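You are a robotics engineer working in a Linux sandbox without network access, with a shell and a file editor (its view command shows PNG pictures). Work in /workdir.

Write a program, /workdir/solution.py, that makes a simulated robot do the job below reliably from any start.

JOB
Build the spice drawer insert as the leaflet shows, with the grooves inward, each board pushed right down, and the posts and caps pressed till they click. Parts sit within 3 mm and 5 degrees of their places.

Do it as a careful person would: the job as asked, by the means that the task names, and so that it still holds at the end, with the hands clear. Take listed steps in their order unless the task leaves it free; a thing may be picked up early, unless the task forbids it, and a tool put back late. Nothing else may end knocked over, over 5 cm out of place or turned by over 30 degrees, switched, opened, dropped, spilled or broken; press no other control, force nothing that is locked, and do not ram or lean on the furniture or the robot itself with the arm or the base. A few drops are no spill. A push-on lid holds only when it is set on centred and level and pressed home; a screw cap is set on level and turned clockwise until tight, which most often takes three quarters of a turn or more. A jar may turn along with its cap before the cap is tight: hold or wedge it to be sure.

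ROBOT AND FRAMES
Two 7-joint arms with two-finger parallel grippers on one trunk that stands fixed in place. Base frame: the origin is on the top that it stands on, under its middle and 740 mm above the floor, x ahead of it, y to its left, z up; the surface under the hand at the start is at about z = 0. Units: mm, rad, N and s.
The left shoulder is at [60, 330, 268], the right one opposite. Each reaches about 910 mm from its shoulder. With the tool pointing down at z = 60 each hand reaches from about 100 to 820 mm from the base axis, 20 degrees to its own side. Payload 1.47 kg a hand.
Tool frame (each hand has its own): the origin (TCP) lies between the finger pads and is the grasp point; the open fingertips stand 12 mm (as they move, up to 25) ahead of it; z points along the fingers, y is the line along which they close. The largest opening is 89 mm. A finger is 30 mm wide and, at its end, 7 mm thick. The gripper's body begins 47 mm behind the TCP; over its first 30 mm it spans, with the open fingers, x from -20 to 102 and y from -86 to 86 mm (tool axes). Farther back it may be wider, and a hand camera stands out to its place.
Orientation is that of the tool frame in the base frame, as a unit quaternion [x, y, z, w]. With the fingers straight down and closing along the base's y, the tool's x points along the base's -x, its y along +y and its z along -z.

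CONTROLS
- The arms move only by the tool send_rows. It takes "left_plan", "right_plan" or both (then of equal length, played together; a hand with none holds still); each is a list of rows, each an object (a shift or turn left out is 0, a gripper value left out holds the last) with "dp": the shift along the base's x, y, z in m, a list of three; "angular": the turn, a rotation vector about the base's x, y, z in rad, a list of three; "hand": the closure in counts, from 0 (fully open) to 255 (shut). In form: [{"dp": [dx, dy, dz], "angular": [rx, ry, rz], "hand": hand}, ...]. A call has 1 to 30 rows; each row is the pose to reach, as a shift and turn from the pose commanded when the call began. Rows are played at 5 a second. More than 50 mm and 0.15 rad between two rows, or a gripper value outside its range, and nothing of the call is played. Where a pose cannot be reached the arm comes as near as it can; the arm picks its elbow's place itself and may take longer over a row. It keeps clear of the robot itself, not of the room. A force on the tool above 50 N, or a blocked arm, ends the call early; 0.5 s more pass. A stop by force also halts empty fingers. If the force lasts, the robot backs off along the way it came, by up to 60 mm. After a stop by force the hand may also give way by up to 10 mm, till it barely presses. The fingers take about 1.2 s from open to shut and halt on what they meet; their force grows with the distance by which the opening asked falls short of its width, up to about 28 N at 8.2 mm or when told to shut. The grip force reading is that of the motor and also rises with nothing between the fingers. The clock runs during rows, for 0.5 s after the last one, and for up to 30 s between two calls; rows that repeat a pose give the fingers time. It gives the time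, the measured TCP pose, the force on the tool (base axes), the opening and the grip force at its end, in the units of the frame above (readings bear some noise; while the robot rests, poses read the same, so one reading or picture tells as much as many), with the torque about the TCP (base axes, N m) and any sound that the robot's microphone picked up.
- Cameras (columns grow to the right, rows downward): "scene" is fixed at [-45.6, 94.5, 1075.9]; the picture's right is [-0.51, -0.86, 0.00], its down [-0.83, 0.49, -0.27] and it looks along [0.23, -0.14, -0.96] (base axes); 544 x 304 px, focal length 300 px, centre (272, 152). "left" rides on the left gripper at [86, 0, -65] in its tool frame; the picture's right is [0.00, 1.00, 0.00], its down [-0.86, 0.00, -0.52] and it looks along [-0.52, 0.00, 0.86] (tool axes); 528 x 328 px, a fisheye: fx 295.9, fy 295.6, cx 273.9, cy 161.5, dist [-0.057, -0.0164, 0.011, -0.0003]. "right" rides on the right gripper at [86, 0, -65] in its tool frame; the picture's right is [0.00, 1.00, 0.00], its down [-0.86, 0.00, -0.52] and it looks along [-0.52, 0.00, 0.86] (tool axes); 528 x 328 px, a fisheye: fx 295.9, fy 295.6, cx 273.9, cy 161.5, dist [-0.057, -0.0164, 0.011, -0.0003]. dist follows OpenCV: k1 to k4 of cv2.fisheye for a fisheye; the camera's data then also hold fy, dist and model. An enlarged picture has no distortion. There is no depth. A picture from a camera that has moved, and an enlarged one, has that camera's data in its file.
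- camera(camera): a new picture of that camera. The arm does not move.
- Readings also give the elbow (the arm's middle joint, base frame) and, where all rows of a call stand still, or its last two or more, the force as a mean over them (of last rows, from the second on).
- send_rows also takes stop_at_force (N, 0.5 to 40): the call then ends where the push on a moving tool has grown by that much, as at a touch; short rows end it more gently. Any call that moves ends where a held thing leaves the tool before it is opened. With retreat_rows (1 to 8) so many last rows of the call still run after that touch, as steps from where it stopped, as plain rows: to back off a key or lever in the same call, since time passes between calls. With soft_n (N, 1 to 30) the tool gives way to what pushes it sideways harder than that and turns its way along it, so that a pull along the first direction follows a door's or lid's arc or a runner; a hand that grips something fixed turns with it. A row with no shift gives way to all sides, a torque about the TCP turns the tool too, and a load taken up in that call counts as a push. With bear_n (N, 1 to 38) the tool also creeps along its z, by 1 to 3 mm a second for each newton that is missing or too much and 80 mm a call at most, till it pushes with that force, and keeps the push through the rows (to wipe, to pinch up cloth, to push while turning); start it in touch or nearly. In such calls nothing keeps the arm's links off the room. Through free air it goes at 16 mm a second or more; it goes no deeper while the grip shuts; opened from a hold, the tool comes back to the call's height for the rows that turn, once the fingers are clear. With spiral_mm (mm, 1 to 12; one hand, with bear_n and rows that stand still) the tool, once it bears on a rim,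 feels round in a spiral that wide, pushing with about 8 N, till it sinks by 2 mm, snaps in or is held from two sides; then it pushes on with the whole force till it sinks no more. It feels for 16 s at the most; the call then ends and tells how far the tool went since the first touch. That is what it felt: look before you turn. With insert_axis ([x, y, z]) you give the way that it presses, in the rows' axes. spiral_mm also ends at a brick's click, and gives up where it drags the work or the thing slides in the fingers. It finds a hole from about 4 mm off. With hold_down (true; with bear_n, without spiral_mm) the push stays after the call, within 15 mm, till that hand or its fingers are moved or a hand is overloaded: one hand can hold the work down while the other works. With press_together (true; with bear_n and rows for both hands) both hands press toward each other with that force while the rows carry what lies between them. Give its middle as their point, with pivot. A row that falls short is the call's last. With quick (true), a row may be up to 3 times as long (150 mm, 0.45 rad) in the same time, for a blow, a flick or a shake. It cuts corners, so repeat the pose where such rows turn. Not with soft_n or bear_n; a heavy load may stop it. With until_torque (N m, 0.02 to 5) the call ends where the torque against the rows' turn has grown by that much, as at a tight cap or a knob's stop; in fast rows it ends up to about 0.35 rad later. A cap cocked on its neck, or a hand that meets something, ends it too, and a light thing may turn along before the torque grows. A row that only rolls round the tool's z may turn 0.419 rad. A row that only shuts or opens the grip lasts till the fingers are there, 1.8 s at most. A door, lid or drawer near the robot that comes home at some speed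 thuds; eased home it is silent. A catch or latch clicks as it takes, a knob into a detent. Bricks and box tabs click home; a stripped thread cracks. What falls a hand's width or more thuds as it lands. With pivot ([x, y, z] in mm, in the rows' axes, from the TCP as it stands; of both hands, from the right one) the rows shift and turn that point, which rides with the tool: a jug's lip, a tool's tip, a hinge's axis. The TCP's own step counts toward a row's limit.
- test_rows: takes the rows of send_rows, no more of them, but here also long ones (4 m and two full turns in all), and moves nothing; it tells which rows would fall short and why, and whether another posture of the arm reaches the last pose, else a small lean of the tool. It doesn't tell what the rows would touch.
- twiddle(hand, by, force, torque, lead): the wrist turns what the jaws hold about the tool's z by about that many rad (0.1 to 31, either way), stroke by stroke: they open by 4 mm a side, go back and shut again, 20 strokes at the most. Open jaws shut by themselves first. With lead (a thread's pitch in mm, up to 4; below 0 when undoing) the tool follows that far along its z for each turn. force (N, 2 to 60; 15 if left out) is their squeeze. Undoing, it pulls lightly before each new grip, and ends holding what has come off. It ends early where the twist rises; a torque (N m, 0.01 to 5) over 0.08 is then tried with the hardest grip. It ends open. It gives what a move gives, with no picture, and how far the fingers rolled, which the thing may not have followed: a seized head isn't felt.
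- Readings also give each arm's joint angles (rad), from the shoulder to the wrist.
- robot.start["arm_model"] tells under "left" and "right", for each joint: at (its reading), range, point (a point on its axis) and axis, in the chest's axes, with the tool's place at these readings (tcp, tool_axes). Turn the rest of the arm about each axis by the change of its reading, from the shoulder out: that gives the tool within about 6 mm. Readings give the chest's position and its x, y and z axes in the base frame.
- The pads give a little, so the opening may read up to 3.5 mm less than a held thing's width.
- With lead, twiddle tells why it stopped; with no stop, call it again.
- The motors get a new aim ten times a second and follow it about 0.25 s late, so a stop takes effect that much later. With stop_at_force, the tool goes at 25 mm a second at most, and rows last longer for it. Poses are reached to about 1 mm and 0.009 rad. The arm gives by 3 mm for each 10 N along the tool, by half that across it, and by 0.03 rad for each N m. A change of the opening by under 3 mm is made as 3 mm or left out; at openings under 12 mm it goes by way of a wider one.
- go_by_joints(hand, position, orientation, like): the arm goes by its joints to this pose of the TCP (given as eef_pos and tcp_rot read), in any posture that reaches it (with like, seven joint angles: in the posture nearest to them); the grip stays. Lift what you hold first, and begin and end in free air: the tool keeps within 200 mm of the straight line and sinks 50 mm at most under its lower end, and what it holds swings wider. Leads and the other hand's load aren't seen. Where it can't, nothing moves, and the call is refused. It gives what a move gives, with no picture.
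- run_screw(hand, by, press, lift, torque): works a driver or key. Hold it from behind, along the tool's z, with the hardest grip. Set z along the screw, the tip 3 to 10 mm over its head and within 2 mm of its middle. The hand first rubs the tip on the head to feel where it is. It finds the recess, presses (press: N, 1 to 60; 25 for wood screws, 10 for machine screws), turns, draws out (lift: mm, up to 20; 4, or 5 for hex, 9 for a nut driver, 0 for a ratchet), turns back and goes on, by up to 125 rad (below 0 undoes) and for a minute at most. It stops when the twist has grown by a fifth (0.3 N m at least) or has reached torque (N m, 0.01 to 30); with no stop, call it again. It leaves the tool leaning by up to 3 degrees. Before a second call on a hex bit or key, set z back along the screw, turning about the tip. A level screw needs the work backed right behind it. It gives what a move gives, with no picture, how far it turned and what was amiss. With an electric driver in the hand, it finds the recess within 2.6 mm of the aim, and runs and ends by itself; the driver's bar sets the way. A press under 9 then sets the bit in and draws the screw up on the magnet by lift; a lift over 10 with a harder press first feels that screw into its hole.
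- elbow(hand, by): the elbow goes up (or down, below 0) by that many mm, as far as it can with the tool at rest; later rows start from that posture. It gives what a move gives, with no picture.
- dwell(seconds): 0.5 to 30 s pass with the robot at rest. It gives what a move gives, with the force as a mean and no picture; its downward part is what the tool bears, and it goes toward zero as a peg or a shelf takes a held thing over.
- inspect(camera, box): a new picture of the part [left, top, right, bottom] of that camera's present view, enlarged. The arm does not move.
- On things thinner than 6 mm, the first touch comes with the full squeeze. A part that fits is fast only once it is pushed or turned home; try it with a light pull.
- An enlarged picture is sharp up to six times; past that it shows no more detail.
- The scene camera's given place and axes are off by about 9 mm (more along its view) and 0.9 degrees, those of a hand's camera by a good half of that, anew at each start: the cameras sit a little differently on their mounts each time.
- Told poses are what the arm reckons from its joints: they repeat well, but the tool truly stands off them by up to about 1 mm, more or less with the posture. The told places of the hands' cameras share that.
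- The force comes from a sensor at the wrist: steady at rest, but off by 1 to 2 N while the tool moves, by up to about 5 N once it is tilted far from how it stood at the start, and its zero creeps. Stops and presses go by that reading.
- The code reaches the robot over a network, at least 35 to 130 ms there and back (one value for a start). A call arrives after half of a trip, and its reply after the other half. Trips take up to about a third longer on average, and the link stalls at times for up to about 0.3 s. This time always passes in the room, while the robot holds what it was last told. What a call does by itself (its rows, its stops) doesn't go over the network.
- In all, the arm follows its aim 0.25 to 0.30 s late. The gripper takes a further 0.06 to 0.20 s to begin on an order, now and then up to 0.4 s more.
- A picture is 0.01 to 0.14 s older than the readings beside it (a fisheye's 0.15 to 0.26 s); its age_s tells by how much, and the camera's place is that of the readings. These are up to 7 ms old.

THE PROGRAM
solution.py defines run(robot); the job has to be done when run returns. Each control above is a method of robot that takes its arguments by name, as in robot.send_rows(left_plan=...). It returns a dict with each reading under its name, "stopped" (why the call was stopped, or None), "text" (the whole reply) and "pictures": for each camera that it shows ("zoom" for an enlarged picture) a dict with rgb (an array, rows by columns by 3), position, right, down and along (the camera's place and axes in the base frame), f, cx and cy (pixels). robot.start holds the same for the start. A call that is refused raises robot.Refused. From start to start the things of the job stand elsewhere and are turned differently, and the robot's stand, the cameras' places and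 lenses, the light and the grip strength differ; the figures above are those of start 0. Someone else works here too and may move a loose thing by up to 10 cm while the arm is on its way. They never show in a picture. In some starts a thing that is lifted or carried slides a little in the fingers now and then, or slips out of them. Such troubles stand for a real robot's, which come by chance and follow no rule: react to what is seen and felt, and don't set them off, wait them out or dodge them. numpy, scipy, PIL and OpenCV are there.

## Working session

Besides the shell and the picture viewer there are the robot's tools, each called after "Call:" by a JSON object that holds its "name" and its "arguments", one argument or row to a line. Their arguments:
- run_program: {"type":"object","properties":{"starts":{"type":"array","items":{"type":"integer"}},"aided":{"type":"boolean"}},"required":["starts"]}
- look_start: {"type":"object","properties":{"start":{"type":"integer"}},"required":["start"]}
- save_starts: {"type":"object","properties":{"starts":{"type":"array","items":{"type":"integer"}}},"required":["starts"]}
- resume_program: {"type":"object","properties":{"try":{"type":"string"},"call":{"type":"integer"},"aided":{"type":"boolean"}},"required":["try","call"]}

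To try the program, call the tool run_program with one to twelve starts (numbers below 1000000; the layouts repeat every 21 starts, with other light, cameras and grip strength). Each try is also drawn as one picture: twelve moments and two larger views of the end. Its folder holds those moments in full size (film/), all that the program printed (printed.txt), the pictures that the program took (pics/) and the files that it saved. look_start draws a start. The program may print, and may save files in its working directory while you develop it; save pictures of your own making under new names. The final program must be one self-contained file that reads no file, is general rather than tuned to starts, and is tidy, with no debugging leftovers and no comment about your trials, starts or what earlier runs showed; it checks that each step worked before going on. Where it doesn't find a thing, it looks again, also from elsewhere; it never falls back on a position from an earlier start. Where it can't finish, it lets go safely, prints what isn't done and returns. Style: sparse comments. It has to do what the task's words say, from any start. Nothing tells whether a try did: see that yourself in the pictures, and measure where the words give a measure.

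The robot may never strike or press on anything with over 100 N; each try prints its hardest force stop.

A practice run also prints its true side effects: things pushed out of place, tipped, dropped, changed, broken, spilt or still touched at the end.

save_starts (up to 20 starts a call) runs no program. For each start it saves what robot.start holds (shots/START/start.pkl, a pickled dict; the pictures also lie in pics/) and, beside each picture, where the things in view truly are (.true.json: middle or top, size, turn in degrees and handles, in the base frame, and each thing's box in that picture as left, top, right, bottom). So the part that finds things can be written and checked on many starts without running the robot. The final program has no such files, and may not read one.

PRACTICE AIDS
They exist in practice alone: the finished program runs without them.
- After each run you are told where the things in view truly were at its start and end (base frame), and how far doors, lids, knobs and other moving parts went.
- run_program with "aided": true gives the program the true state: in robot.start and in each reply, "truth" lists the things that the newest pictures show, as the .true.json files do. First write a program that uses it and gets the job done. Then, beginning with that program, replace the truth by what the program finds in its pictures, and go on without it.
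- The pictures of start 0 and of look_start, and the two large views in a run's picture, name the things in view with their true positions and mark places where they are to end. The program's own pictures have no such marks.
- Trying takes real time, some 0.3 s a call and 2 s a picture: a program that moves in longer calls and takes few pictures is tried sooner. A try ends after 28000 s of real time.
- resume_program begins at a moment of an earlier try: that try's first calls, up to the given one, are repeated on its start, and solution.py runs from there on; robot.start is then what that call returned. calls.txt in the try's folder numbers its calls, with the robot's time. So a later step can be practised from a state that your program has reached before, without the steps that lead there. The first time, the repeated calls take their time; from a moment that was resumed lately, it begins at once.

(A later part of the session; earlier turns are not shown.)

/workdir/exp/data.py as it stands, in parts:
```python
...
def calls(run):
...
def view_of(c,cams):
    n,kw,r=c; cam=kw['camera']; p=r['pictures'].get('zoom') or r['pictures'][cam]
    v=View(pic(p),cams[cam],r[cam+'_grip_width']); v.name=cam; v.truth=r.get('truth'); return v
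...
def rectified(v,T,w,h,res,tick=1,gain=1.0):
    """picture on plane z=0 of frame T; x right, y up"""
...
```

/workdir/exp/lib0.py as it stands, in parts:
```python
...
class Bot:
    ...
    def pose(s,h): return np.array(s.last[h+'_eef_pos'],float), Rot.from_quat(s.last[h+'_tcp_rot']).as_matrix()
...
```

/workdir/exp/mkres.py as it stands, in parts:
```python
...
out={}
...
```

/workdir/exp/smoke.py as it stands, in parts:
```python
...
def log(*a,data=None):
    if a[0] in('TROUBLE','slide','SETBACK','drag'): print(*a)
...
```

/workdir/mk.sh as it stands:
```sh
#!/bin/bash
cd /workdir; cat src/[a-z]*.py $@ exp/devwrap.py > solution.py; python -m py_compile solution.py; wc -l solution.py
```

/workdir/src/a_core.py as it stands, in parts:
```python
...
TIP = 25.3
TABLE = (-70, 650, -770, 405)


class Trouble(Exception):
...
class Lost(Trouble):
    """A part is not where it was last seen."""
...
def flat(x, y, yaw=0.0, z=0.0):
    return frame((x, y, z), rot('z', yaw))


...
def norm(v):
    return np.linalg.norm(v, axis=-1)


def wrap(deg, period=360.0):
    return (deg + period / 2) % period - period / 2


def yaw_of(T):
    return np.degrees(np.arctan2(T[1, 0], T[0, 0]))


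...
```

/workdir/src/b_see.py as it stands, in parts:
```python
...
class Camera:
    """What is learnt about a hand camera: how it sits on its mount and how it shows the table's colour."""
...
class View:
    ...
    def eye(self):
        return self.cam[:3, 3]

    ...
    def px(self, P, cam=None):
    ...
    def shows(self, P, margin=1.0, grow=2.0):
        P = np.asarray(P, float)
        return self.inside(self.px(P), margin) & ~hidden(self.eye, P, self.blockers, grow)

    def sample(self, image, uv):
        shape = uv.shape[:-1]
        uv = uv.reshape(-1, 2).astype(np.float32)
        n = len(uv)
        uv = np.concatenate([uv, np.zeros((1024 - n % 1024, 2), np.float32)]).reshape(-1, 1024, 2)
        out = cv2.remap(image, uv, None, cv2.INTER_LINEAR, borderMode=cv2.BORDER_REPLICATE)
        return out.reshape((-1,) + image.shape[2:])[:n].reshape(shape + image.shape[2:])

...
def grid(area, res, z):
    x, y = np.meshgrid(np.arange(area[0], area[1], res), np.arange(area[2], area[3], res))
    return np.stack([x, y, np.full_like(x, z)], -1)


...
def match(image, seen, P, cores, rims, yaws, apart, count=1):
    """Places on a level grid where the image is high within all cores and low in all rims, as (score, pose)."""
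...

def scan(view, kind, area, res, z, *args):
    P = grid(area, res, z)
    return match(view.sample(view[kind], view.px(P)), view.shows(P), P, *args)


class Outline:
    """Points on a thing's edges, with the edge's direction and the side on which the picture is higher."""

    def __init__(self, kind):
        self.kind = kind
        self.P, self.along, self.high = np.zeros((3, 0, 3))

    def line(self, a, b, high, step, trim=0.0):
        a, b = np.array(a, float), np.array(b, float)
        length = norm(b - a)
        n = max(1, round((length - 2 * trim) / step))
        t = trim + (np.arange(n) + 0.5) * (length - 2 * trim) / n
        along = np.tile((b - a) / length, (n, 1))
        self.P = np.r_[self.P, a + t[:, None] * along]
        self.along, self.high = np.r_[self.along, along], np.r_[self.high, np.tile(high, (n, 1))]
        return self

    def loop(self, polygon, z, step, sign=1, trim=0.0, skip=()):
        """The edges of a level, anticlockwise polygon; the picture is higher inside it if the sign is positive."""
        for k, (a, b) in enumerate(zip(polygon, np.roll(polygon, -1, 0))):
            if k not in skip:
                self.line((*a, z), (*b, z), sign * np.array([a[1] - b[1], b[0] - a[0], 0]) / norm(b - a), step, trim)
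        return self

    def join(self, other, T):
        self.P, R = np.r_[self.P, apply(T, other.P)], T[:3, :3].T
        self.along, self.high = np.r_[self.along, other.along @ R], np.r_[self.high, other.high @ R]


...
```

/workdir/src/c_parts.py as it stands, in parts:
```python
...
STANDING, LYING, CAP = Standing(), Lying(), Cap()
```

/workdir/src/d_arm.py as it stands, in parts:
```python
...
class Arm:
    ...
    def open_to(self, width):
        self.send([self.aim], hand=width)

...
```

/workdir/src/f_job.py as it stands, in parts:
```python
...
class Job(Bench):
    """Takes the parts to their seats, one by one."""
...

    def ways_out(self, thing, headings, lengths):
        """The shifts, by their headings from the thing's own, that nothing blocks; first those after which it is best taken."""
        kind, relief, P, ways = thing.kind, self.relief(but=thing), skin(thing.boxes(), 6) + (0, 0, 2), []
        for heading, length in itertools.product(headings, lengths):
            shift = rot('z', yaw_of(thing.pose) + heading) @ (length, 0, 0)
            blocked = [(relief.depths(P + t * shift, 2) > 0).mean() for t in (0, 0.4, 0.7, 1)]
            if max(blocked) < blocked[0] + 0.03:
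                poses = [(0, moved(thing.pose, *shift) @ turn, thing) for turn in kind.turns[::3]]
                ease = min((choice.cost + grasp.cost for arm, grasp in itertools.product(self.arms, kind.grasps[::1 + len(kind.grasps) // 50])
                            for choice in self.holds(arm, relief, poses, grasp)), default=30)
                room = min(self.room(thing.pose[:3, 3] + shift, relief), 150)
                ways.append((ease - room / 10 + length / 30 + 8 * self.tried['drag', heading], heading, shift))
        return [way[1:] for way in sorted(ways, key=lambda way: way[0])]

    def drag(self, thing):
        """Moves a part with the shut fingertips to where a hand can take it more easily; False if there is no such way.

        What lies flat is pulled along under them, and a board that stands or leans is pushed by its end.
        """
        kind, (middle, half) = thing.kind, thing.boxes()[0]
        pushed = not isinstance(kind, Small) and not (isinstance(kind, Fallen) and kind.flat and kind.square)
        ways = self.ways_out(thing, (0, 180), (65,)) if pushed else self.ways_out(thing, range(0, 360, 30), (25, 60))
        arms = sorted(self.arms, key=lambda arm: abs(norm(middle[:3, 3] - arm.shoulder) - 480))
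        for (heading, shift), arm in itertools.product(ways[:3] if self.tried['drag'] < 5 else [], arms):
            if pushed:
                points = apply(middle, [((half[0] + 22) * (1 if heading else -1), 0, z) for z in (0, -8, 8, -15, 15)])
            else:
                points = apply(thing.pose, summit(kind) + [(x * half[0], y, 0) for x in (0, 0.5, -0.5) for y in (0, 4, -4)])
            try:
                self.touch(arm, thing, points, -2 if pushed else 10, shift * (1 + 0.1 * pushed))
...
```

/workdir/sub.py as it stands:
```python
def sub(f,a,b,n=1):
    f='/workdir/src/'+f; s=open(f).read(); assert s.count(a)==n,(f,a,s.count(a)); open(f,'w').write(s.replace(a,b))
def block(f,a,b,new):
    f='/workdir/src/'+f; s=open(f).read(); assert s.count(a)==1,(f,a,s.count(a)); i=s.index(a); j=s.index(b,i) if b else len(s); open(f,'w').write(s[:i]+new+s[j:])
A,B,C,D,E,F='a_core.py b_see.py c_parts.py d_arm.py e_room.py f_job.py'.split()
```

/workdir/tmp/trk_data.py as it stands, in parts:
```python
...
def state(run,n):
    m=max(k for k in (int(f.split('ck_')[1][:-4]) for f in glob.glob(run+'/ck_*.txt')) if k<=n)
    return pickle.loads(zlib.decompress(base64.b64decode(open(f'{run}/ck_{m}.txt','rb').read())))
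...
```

```bash
cd /workdir && cat > tmp/col.py <<'E'
from tmp.trk_data import *
run='runs/041_start25'; cs=calls(run); s=state(run,400)
cams={k:Camera() for k in ('left','right')}
for k,a in zip(('left','right'),s['arms']): cams[k].__dict__.update(a['camera'])
def spot(view,r):
    P=grid(view.area,2.0,20.0); foot=view.eye+(P-view.eye)*(view.eye[2]-8)/(view.eye[2]-20)
    im=view.sample(view['metal'],view.px(P))*(norm(np.abs(foot[...,:2])-(60,330))>r)
    return match(im,view.shows(P),P,LYING.cores,LYING.rims,LYING.yaws,30,6)
ims=[]
for n in range(348,840):
    if cs[n][0]!='camera': continue
    v=view_of(cs[n],cams); t=[t for t in v.truth if 'post' in t['name'] and t['centre'][1]>200]
    if not t: continue
    row=[]
    for r in (0,58,64):
        f=[(round(sc,2),round(norm(T[:2,3]-t[0]['centre'][:2])),round(wrap(yaw_of(T)-t[0]['yaw'],180))) for sc,T in spot(v,r) if norm(T[:2,3]-t[0]['centre'][:2])<60]
        row.append(f[:2])
    print(n,v.name,np.round(v.eye),row)
    if len(ims)<4 and v.name=='left': ims.append(rectified(v,flat(120,290,-90,8),110,110,0.5,10))
cv2.imwrite('tmp/s.png',np.hstack(ims))
E
python tmp/col.py | head -40
```

```text
353 left [150. 156. 410.] [[(0.59, 13, 8)], [(0.72, 4, 28)], [(0.92, 2, 18)]]
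357 left [441. 187. 410.] [[], [], []]
363 right [ 320. -178.  439.] [[], [], []]
367 right [344.  76. 369.] [[], [], []]
371 right [ 309. -444.  350.] [[], [], []]
375 right [ 449. -509.  398.] [[], [], []]
379 right [ 146. -599.  400.] [[], [], []]
385 left [190. 406. 304.] [[(0.69, 9, 8), (0.02, 51, -82)], [(0.71, 0, 18), (0.13, 30, 58)], [(0.96, 3, 18)]]
389 left [255. 161. 300.] [[(0.29, 7, 28), (0.14, 40, -22)], [(0.77, 3, 18), (0.07, 37, 58)], [(0.9, 1, 18), (0.01, 58, -12)]]
393 left [346. 254. 301.] [[(0.23, 2, 28), (0.01, 32, 48)], [(0.7, 3, 8), (0.23, 32, 48)], [(0.79, 5, 8), (0.1, 27, 38)]]
397 left [311. 379. 300.] [[(0.34, 3, 18), (0.07, 28, -62)], [(0.75, 4, 8), (0.19, 47, 58)], [(0.93, 2, 8), (0.02, 45, 58)]]
468 left [150. 156. 410.] [[(0.6, 14, 8)], [(0.71, 4, 28)], [(0.92, 4, 18)]]
472 left [442. 187. 411.] [[], [], []]
478 right [ 320. -179.  440.] [[], [], []]
482 right [345.  77. 370.] [[], [], []]
486 right [ 310. -444.  350.] [[], [], []]
490 right [ 450. -510.  399.] [[], [], []]
494 right [ 145. -598.  400.] [[], [], []]
500 left [270. 438. 304.] [[(0.56, 9, 8), (0.0, 49, 68)], [(0.72, 2, 18), (0.04, 41, 8)], [(0.96, 2, 8)]]
504 left [396. 219. 300.] [[], [], []]
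508 left [460. 332. 301.] [[], [], []]
512 left [393. 444. 300.] [[(0.0, 60, 18)], [(0.0, 60, 18)], [(0.0, 60, 8)]]
517 left [267. 224. 305.] [[], [(0.03, 40, -82)], [(0.03, 49, -2)]]
524 right [ 426. -233.  309.] [[], [], []]
528 right [429. -99. 310.] [[], [], []]
532 right [314. -31. 310.] [[], [], []]
536 right [ 329. -291.  312.] [[], [], []]
541 right [ 322. -342.  312.] [[], [], []]
545 right [ 339. -604.  310.] [[], [], []]
549 right [ 456. -538.  309.] [[], [], []]
553 right [ 457. -405.  310.] [[], [], []]
572 left [369. 252. 304.] [[(0.2, 1, 28)], [(0.82, 5, 8), (0.04, 26, 48)], [(0.77, 3, 18), (0.0, 30, 48)]]
576 left [354.   0. 300.] [[], [], []]
580 left [469.  58. 300.] [[], [], []]
584 left [477. 189. 301.] [[], [], []]
589 left [221. 373. 304.] [[(0.63, 10, 8), (0.03, 20, 38)], [(0.78, 2, 18), (0.13, 47, 58)], [(0.95, 2, 8)]]
594 left [242. 120. 301.] [[(0.25, 8, 28), (0.04, 30, -72)], [(0.75, 2, 8), (0.1, 30, -52)], [(0.87, 3, 18), (0.02, 60, -12)]]
598 left [348. 195. 300.] [[(0.18, 4, 28), (0.07, 41, 38)], [(0.63, 8, 18), (0.2, 42, 48)], [(0.73, 7, 8), (0.06, 26, 38)]]
602 left [337. 326. 300.] [[(0.27, 6, 18), (0.04, 25, 38)], [(0.75, 4, 8), (0.23, 51, 48)], [(0.88, 2, 8), (0.11, 50, 58)]]
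695 left [443. 188. 411.] [[], [], []]
```

View /workdir/tmp/s.png

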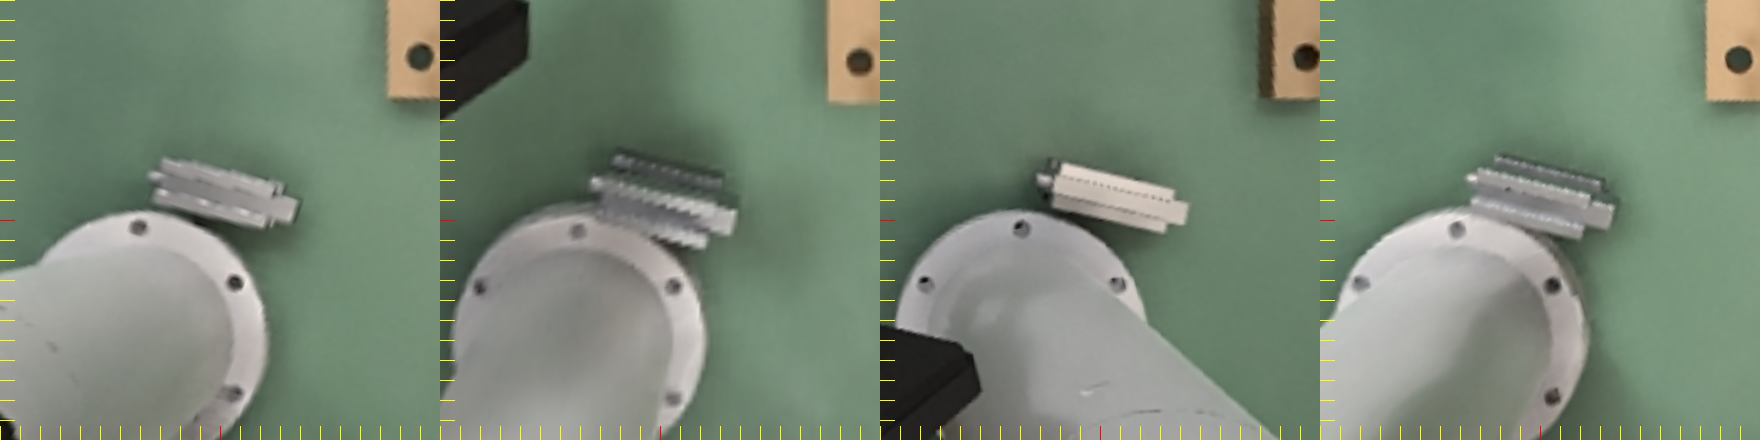

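```bash
cd /workdir && cat > tmp/ed4.py <<'E'
from sub import *
block(B,'def scan(view','class Outline','''def scan(view, kind, area, res, z, *args):
    """Matches on a level plane in one of the view's maps, with the grey feet of the arms' columns blanked out."""
    P = grid(area, res, z)
    x, y, _ = np.moveaxis(view.eye + (P - view.eye) * (view.eye[2] - 8) / (view.eye[2] - z), -1, 0)
    clear = np.hypot(x - COLUMN[0], np.abs(y) - COLUMN[1]) > 66
    return match(view.sample(view[kind], view.px(P)) * clear, view.shows(P), P, *args)


''')
sub(A,"TABLE = (-70, 650, -770, 405)\n","TABLE = (-70, 650, -770, 405)\nCOLUMN = (60, 330)\n")
sub(F,'''    def ways_out(self, thing, headings, lengths):
        """The shifts, by their headings from the thing's own, that nothing blocks; first those after which it is best taken."""
''','''    def ways_out(self, thing, headings, lengths):
        """The shifts, by their headings from the thing's own, that nothing blocks; first those after which it is best taken.

        A lying post would roll if it went far to the side.
        """
''')
sub(F,'''            if max(blocked) < blocked[0] + 0.03:
''','''            if max(blocked) < blocked[0] + 0.03 and not (kind is LYING and length * abs(np.sin(np.radians(heading))) > 31):
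''')
sub(F,"self.ways_out(thing, range(0, 360, 30), (25, 60))","self.ways_out(thing, range(0, 360, 30), (25, 55, 85))")
E
python tmp/ed4.py && ./mk.sh && timeout 250 python -u exp/smoke.py runs/024_start9 82 | tail -5; cat exp/x_drop.py; cat exp/mkres.py
```

```text
2190 solution.py


# ---- harness: let go of parts on purpose
_follow=Arm.follow
DROP={'armed':False,'left':0,'p':0,'ps':0}
def _follow2(arm,path,step=36.0,turn=0.14,hand=None,**o):
    if arm.load and not o and DROP['left']>0 and not isinstance(arm.load.kind,Fallen):
        long=step==36.0 and len(path)>3
        p=(DROP['ps'] if isinstance(arm.load.kind,Small) else DROP['p'])*(1 if long else 0.2)
        if (DROP['armed'] and long) or RNG.random()<p:
            DROP['armed']=False; DROP['left']-=1
            poses=fill([arm.aim]+list(path),step,turn) or [arm.aim]; k=max(1,int(RNG.uniform(0,1)*len(poses)))
            name=arm.load.kind.name; arm.load=None
            if k>20: _follow(arm,poses[:k-20],step,turn); poses=poses[k-20:]; k=20
            rows=arm.rows(poses[:k+3]+[poses[:k+3][-1]])
            for r in rows[arm.name+'_plan'][max(0,k-1):]: r['hand']=round((88.7-min(arm.width+22,88))/0.3495)
            arm.read(arm.robot.send_rows(**rows)); arm.aim=arm.pose
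            log('DROPPED',name,k,len(poses),arm.pose[:3,3])
            raise Lost(f'a {name} was let go')
    return _follow(arm,path,step,turn,hand,**o)
Arm.follow=_follow2
_init0=Job.__init__
def _init1(job,robot):
    global RNG
    _init0(job,robot)
    RNG=np.random.default_rng(int(abs(job.left.pose[0,3]*1000+job.right.pose[1,3]*10))+SEED)
Job.__init__=_init1
SEED=0
# mkres.py run:call ... : writes tmp/resume.py with the states at those calls (checkpoints or 'found' records)
exec(open('/workdir/exp/data.py').read())
import base64,zlib
out={}
for a in sys.argv[1:]:
    run,n=a.split(':'); run='runs/'+run; n=int(n)
    if os.path.exists(f'{run}/ck_{n}.txt'): s=open(f'{run}/ck_{n}.txt').read()
    else:
        f=open(run+'/data.pkl','rb')
        while True:
            r=pickle.load(f)
            if r[0]==n and isinstance(r[2],dict): break
        s=base64.b64encode(zlib.compress(pickle.dumps(r[2]))).decode()
    cs=calls(run); k=n
    while 't' not in cs[k][2]: k-=1
    out[cs[k][2]['t']]=s; print(a,'resume at call',k,cs[k][0],cs[k][2]['t'])
open('tmp/resume.py','w').write('RESUME=%r\n'%out)Traceback (most recent call last):
  File "/workdir/exp/smoke.py", line 46, in <module>
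    t=time.time(); job.build(); print('ok',len(job.fitted),robot.calls,'calls',round(time.time()-t),'s')
                   ~~~~~~~~~^^
  File "/workdir/src/f_job.py", line 902, in build
    self.persist(lambda _: self.step())
    ~~~~~~~~~~~~^^^^^^^^^^^^^^^^^^^^^^^
  File "/workdir/src/f_job.py", line 871, in persist
    return action(turn)
  File "/workdir/src/f_job.py", line 902, in <lambda>
    self.persist(lambda _: self.step())
                           ~~~~~~~~~^^
  File "/workdir/src/f_job.py", line 889, in step
    (self.fit_board if kind in BOARDS else self.fit_small)(kind, seat)
    ~~~~~~~~~~~~~~~~~~~~~~~~~~~~~~~~~~~~~~~~~~~~~~~~~~~~~~^^^^^^^^^^^^
  File "/workdir/src/f_job.py", line 772, in fit_board
    goal = Entry(arm, goal).run()
  File "/workdir/src/f_job.py", line 359, in run
    self.move(self.state * (1 - ALONG) + middle * ALONG)
                                         ~~~~~~~^~~~~~~
TypeError: unsupported operand type(s) for *: 'NoneType' and 'float'
```

```bash
cd /workdir && cat exp/smoke.py
```

```text
# runs the job from a checkpoint on a stub robot, to catch plain errors
exec(open('/workdir/exp/data.py').read())
import base64,zlib
run,n=sys.argv[1],sys.argv[2]
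cs=calls(run); s=pickle.loads(zlib.decompress(base64.b64decode(open(f'{run}/ck_{n}.txt').read())))
KS=[STANDING,LYING,CAP,*BOARDS]
last=[c for c in cs if c[0]=='camera'][-1]
def log(*a,data=None):
    if a[0] in('TROUBLE','slide','SETBACK','drag'): print(*a)
class Fake:
    Refused=KeyError
    def __init__(s): s.start=cs[0][2]; s.r=dict(cs[int(n)][2]); s.r['text']='heard: snap'; s.r['stopped']=None; s.calls=0
    def put(s,h,T): s.r[h+'_eef_pos']=T[:3,3]; s.r[h+'_tcp_rot']=Rotation.from_matrix(T[:3,:3]).as_quat(); s.r[h+'_joint angles']=[0]*7; s.r[h+'_elbow']=[0,0,500]; s.calls+=1; return dict(s.r)
    def send_rows(s,**k):
        h='left' if 'left_plan' in k else 'right'; rows=k[h+'_plan']; assert len(rows)<=30
        P=np.array([[0]*6]+[r['dp']+r['angular'] for r in rows]); assert norm(np.diff(P[:,:3],axis=0)).max()<0.05,P
        if 'hand' in rows[-1]: s.r[h+'_grip_width']=max(88.7-0.3495*rows[-1]['hand'],(75 if 86<s.r[h+'_grip_width']<88 else WIDTH[0]) if rows[-1]['hand']>250 else 0)
        a=job.arms[h=='right']
        return s.put(h,nudged(a.aim,np.r_[1000*P[-1,:3],P[-1,3:]]))
    def test_rows(s,**k): assert len(list(k.values())[0])<=30; s.calls+=1; return dict(text='every row is in reach')
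    def go_by_joints(s,hand,position,orientation,like): return s.put(hand,frame(position,Rotation.from_quat(orientation).as_matrix()))
    def dwell(s,**k): return dict(s.r)
    def elbow(s,**k): return dict(s.r)
WIDTH=[22]
def look(arm):
    v=view_of(last,{last[1]['camera']:arm.camera}); v.told=arm.pose@LENS; v.tool=arm.pose; return v
Arm.look=look
Arm.zoom=lambda arm,view,*a,**k: view
def examine(self,arm,thing): WIDTH[0]=thing.kind.board.height if getattr(thing.kind,'flat',0) else thing.kind.width; return thing.pose
Bench.examine=examine; Bench.track=lambda *a,**k: True
_fit=fit
def fit(views,outline,T,*a,**k): return T,1.0
Entry.abut=lambda s: None
robot=Fake(); robot.r['left_ft_force']=robot.r['right_ft_force']=[0,0,20]; job=Job(robot)
job.base,job.ground=s['base'],s['ground']
job.loose=[Thing(KS[k],T) for k,T in s['loose']]; job.fitted=[Thing(KS[k],T) for k,T in s['fitted']]
for a,d in zip(job.arms,s['arms']): a.camera.__dict__.update(d.pop('camera')); a.__dict__.update(d); a.offset=np.zeros(6)
_ho=Job.hand_over
def ho(job,g): WIDTH[0]=g.load.kind.width; print('hand over'); return _ho(job,g)
Job.hand_over=ho
if len(sys.argv)>3:
    t=next(t for t in job.loose if t.kind is LONG_DIVIDER); job.loose.remove(t); roll=float(sys.argv[3])
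    m=t.kind.body[0][0]; job.loose.append(astray(t.kind,job.base@frame((0,0,25*abs(np.cos(np.radians(roll)))+2.5),rot('x',roll))@inv(m)))
    print('drag',job.drag(next(t for t in job.loose if t.kind is CAP)), job.drag(job.loose[-1]))
job.ready=True; Job.find_base=lambda *a: None; Job.take_stock=lambda *a: sys.exit("stock")
t=time.time(); job.build(); print('ok',len(job.fitted),robot.calls,'calls',round(time.time()-t),'s')
```

```bash
cd /workdir && sed -i 's/^Entry.abut=lambda s: None/Entry.abut=lambda s: 0.0/' exp/smoke.py && cat > exp/x_late.py <<'E'


# ---- harness: let go of parts over their seats
LATE={'p':0.08,'left':5}
def _letgo(arm,where):
    if arm.load and LATE['left']>0 and RNG2.random()<LATE['p']:
        LATE['left']-=1; name=arm.load.kind.name; arm.load=None
        arm.open_to(min(arm.width+12,88)); log('DROPPED',name,where,arm.pose[:3,3])
        raise Lost(f'a {name} was let go')
def _wrap(name,only=lambda arm: True):
    f=getattr(Job,name)
    def g(job,arm,*a):
        if arm.load and only(arm): _letgo(arm,name)
        return f(job,arm,*a)
    setattr(Job,name,g)
_wrap('sink'); _wrap('slide'); _wrap('rub'); _wrap('align',lambda arm: isinstance(arm.load.kind,Small))
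_init5=Job.__init__
def _init6(job,robot):
    global RNG2
    _init5(job,robot)
    RNG2=np.random.default_rng(int(abs(job.left.pose[0,3]*1000+job.right.pose[1,3]*10)))
Job.__init__=_init6
E
./mk.sh exp/x_late.py && timeout 250 python -u exp/smoke.py runs/024_start9 82 | tail -5; timeout 250 python -u exp/smoke.py runs/024_start9 82 70 | tail -5
```

```text
2212 solution.py
ok 17 686 calls 8 s
drag cap [ 288. -654.    0.] False 30 [21.65 12.5   0.  ]
drag long divider [ 314.75 -188.46   11.32] True 0 [-17.03  62.73   0.  ]
drag True True
hand over
ok 17 756 calls 10 s
```

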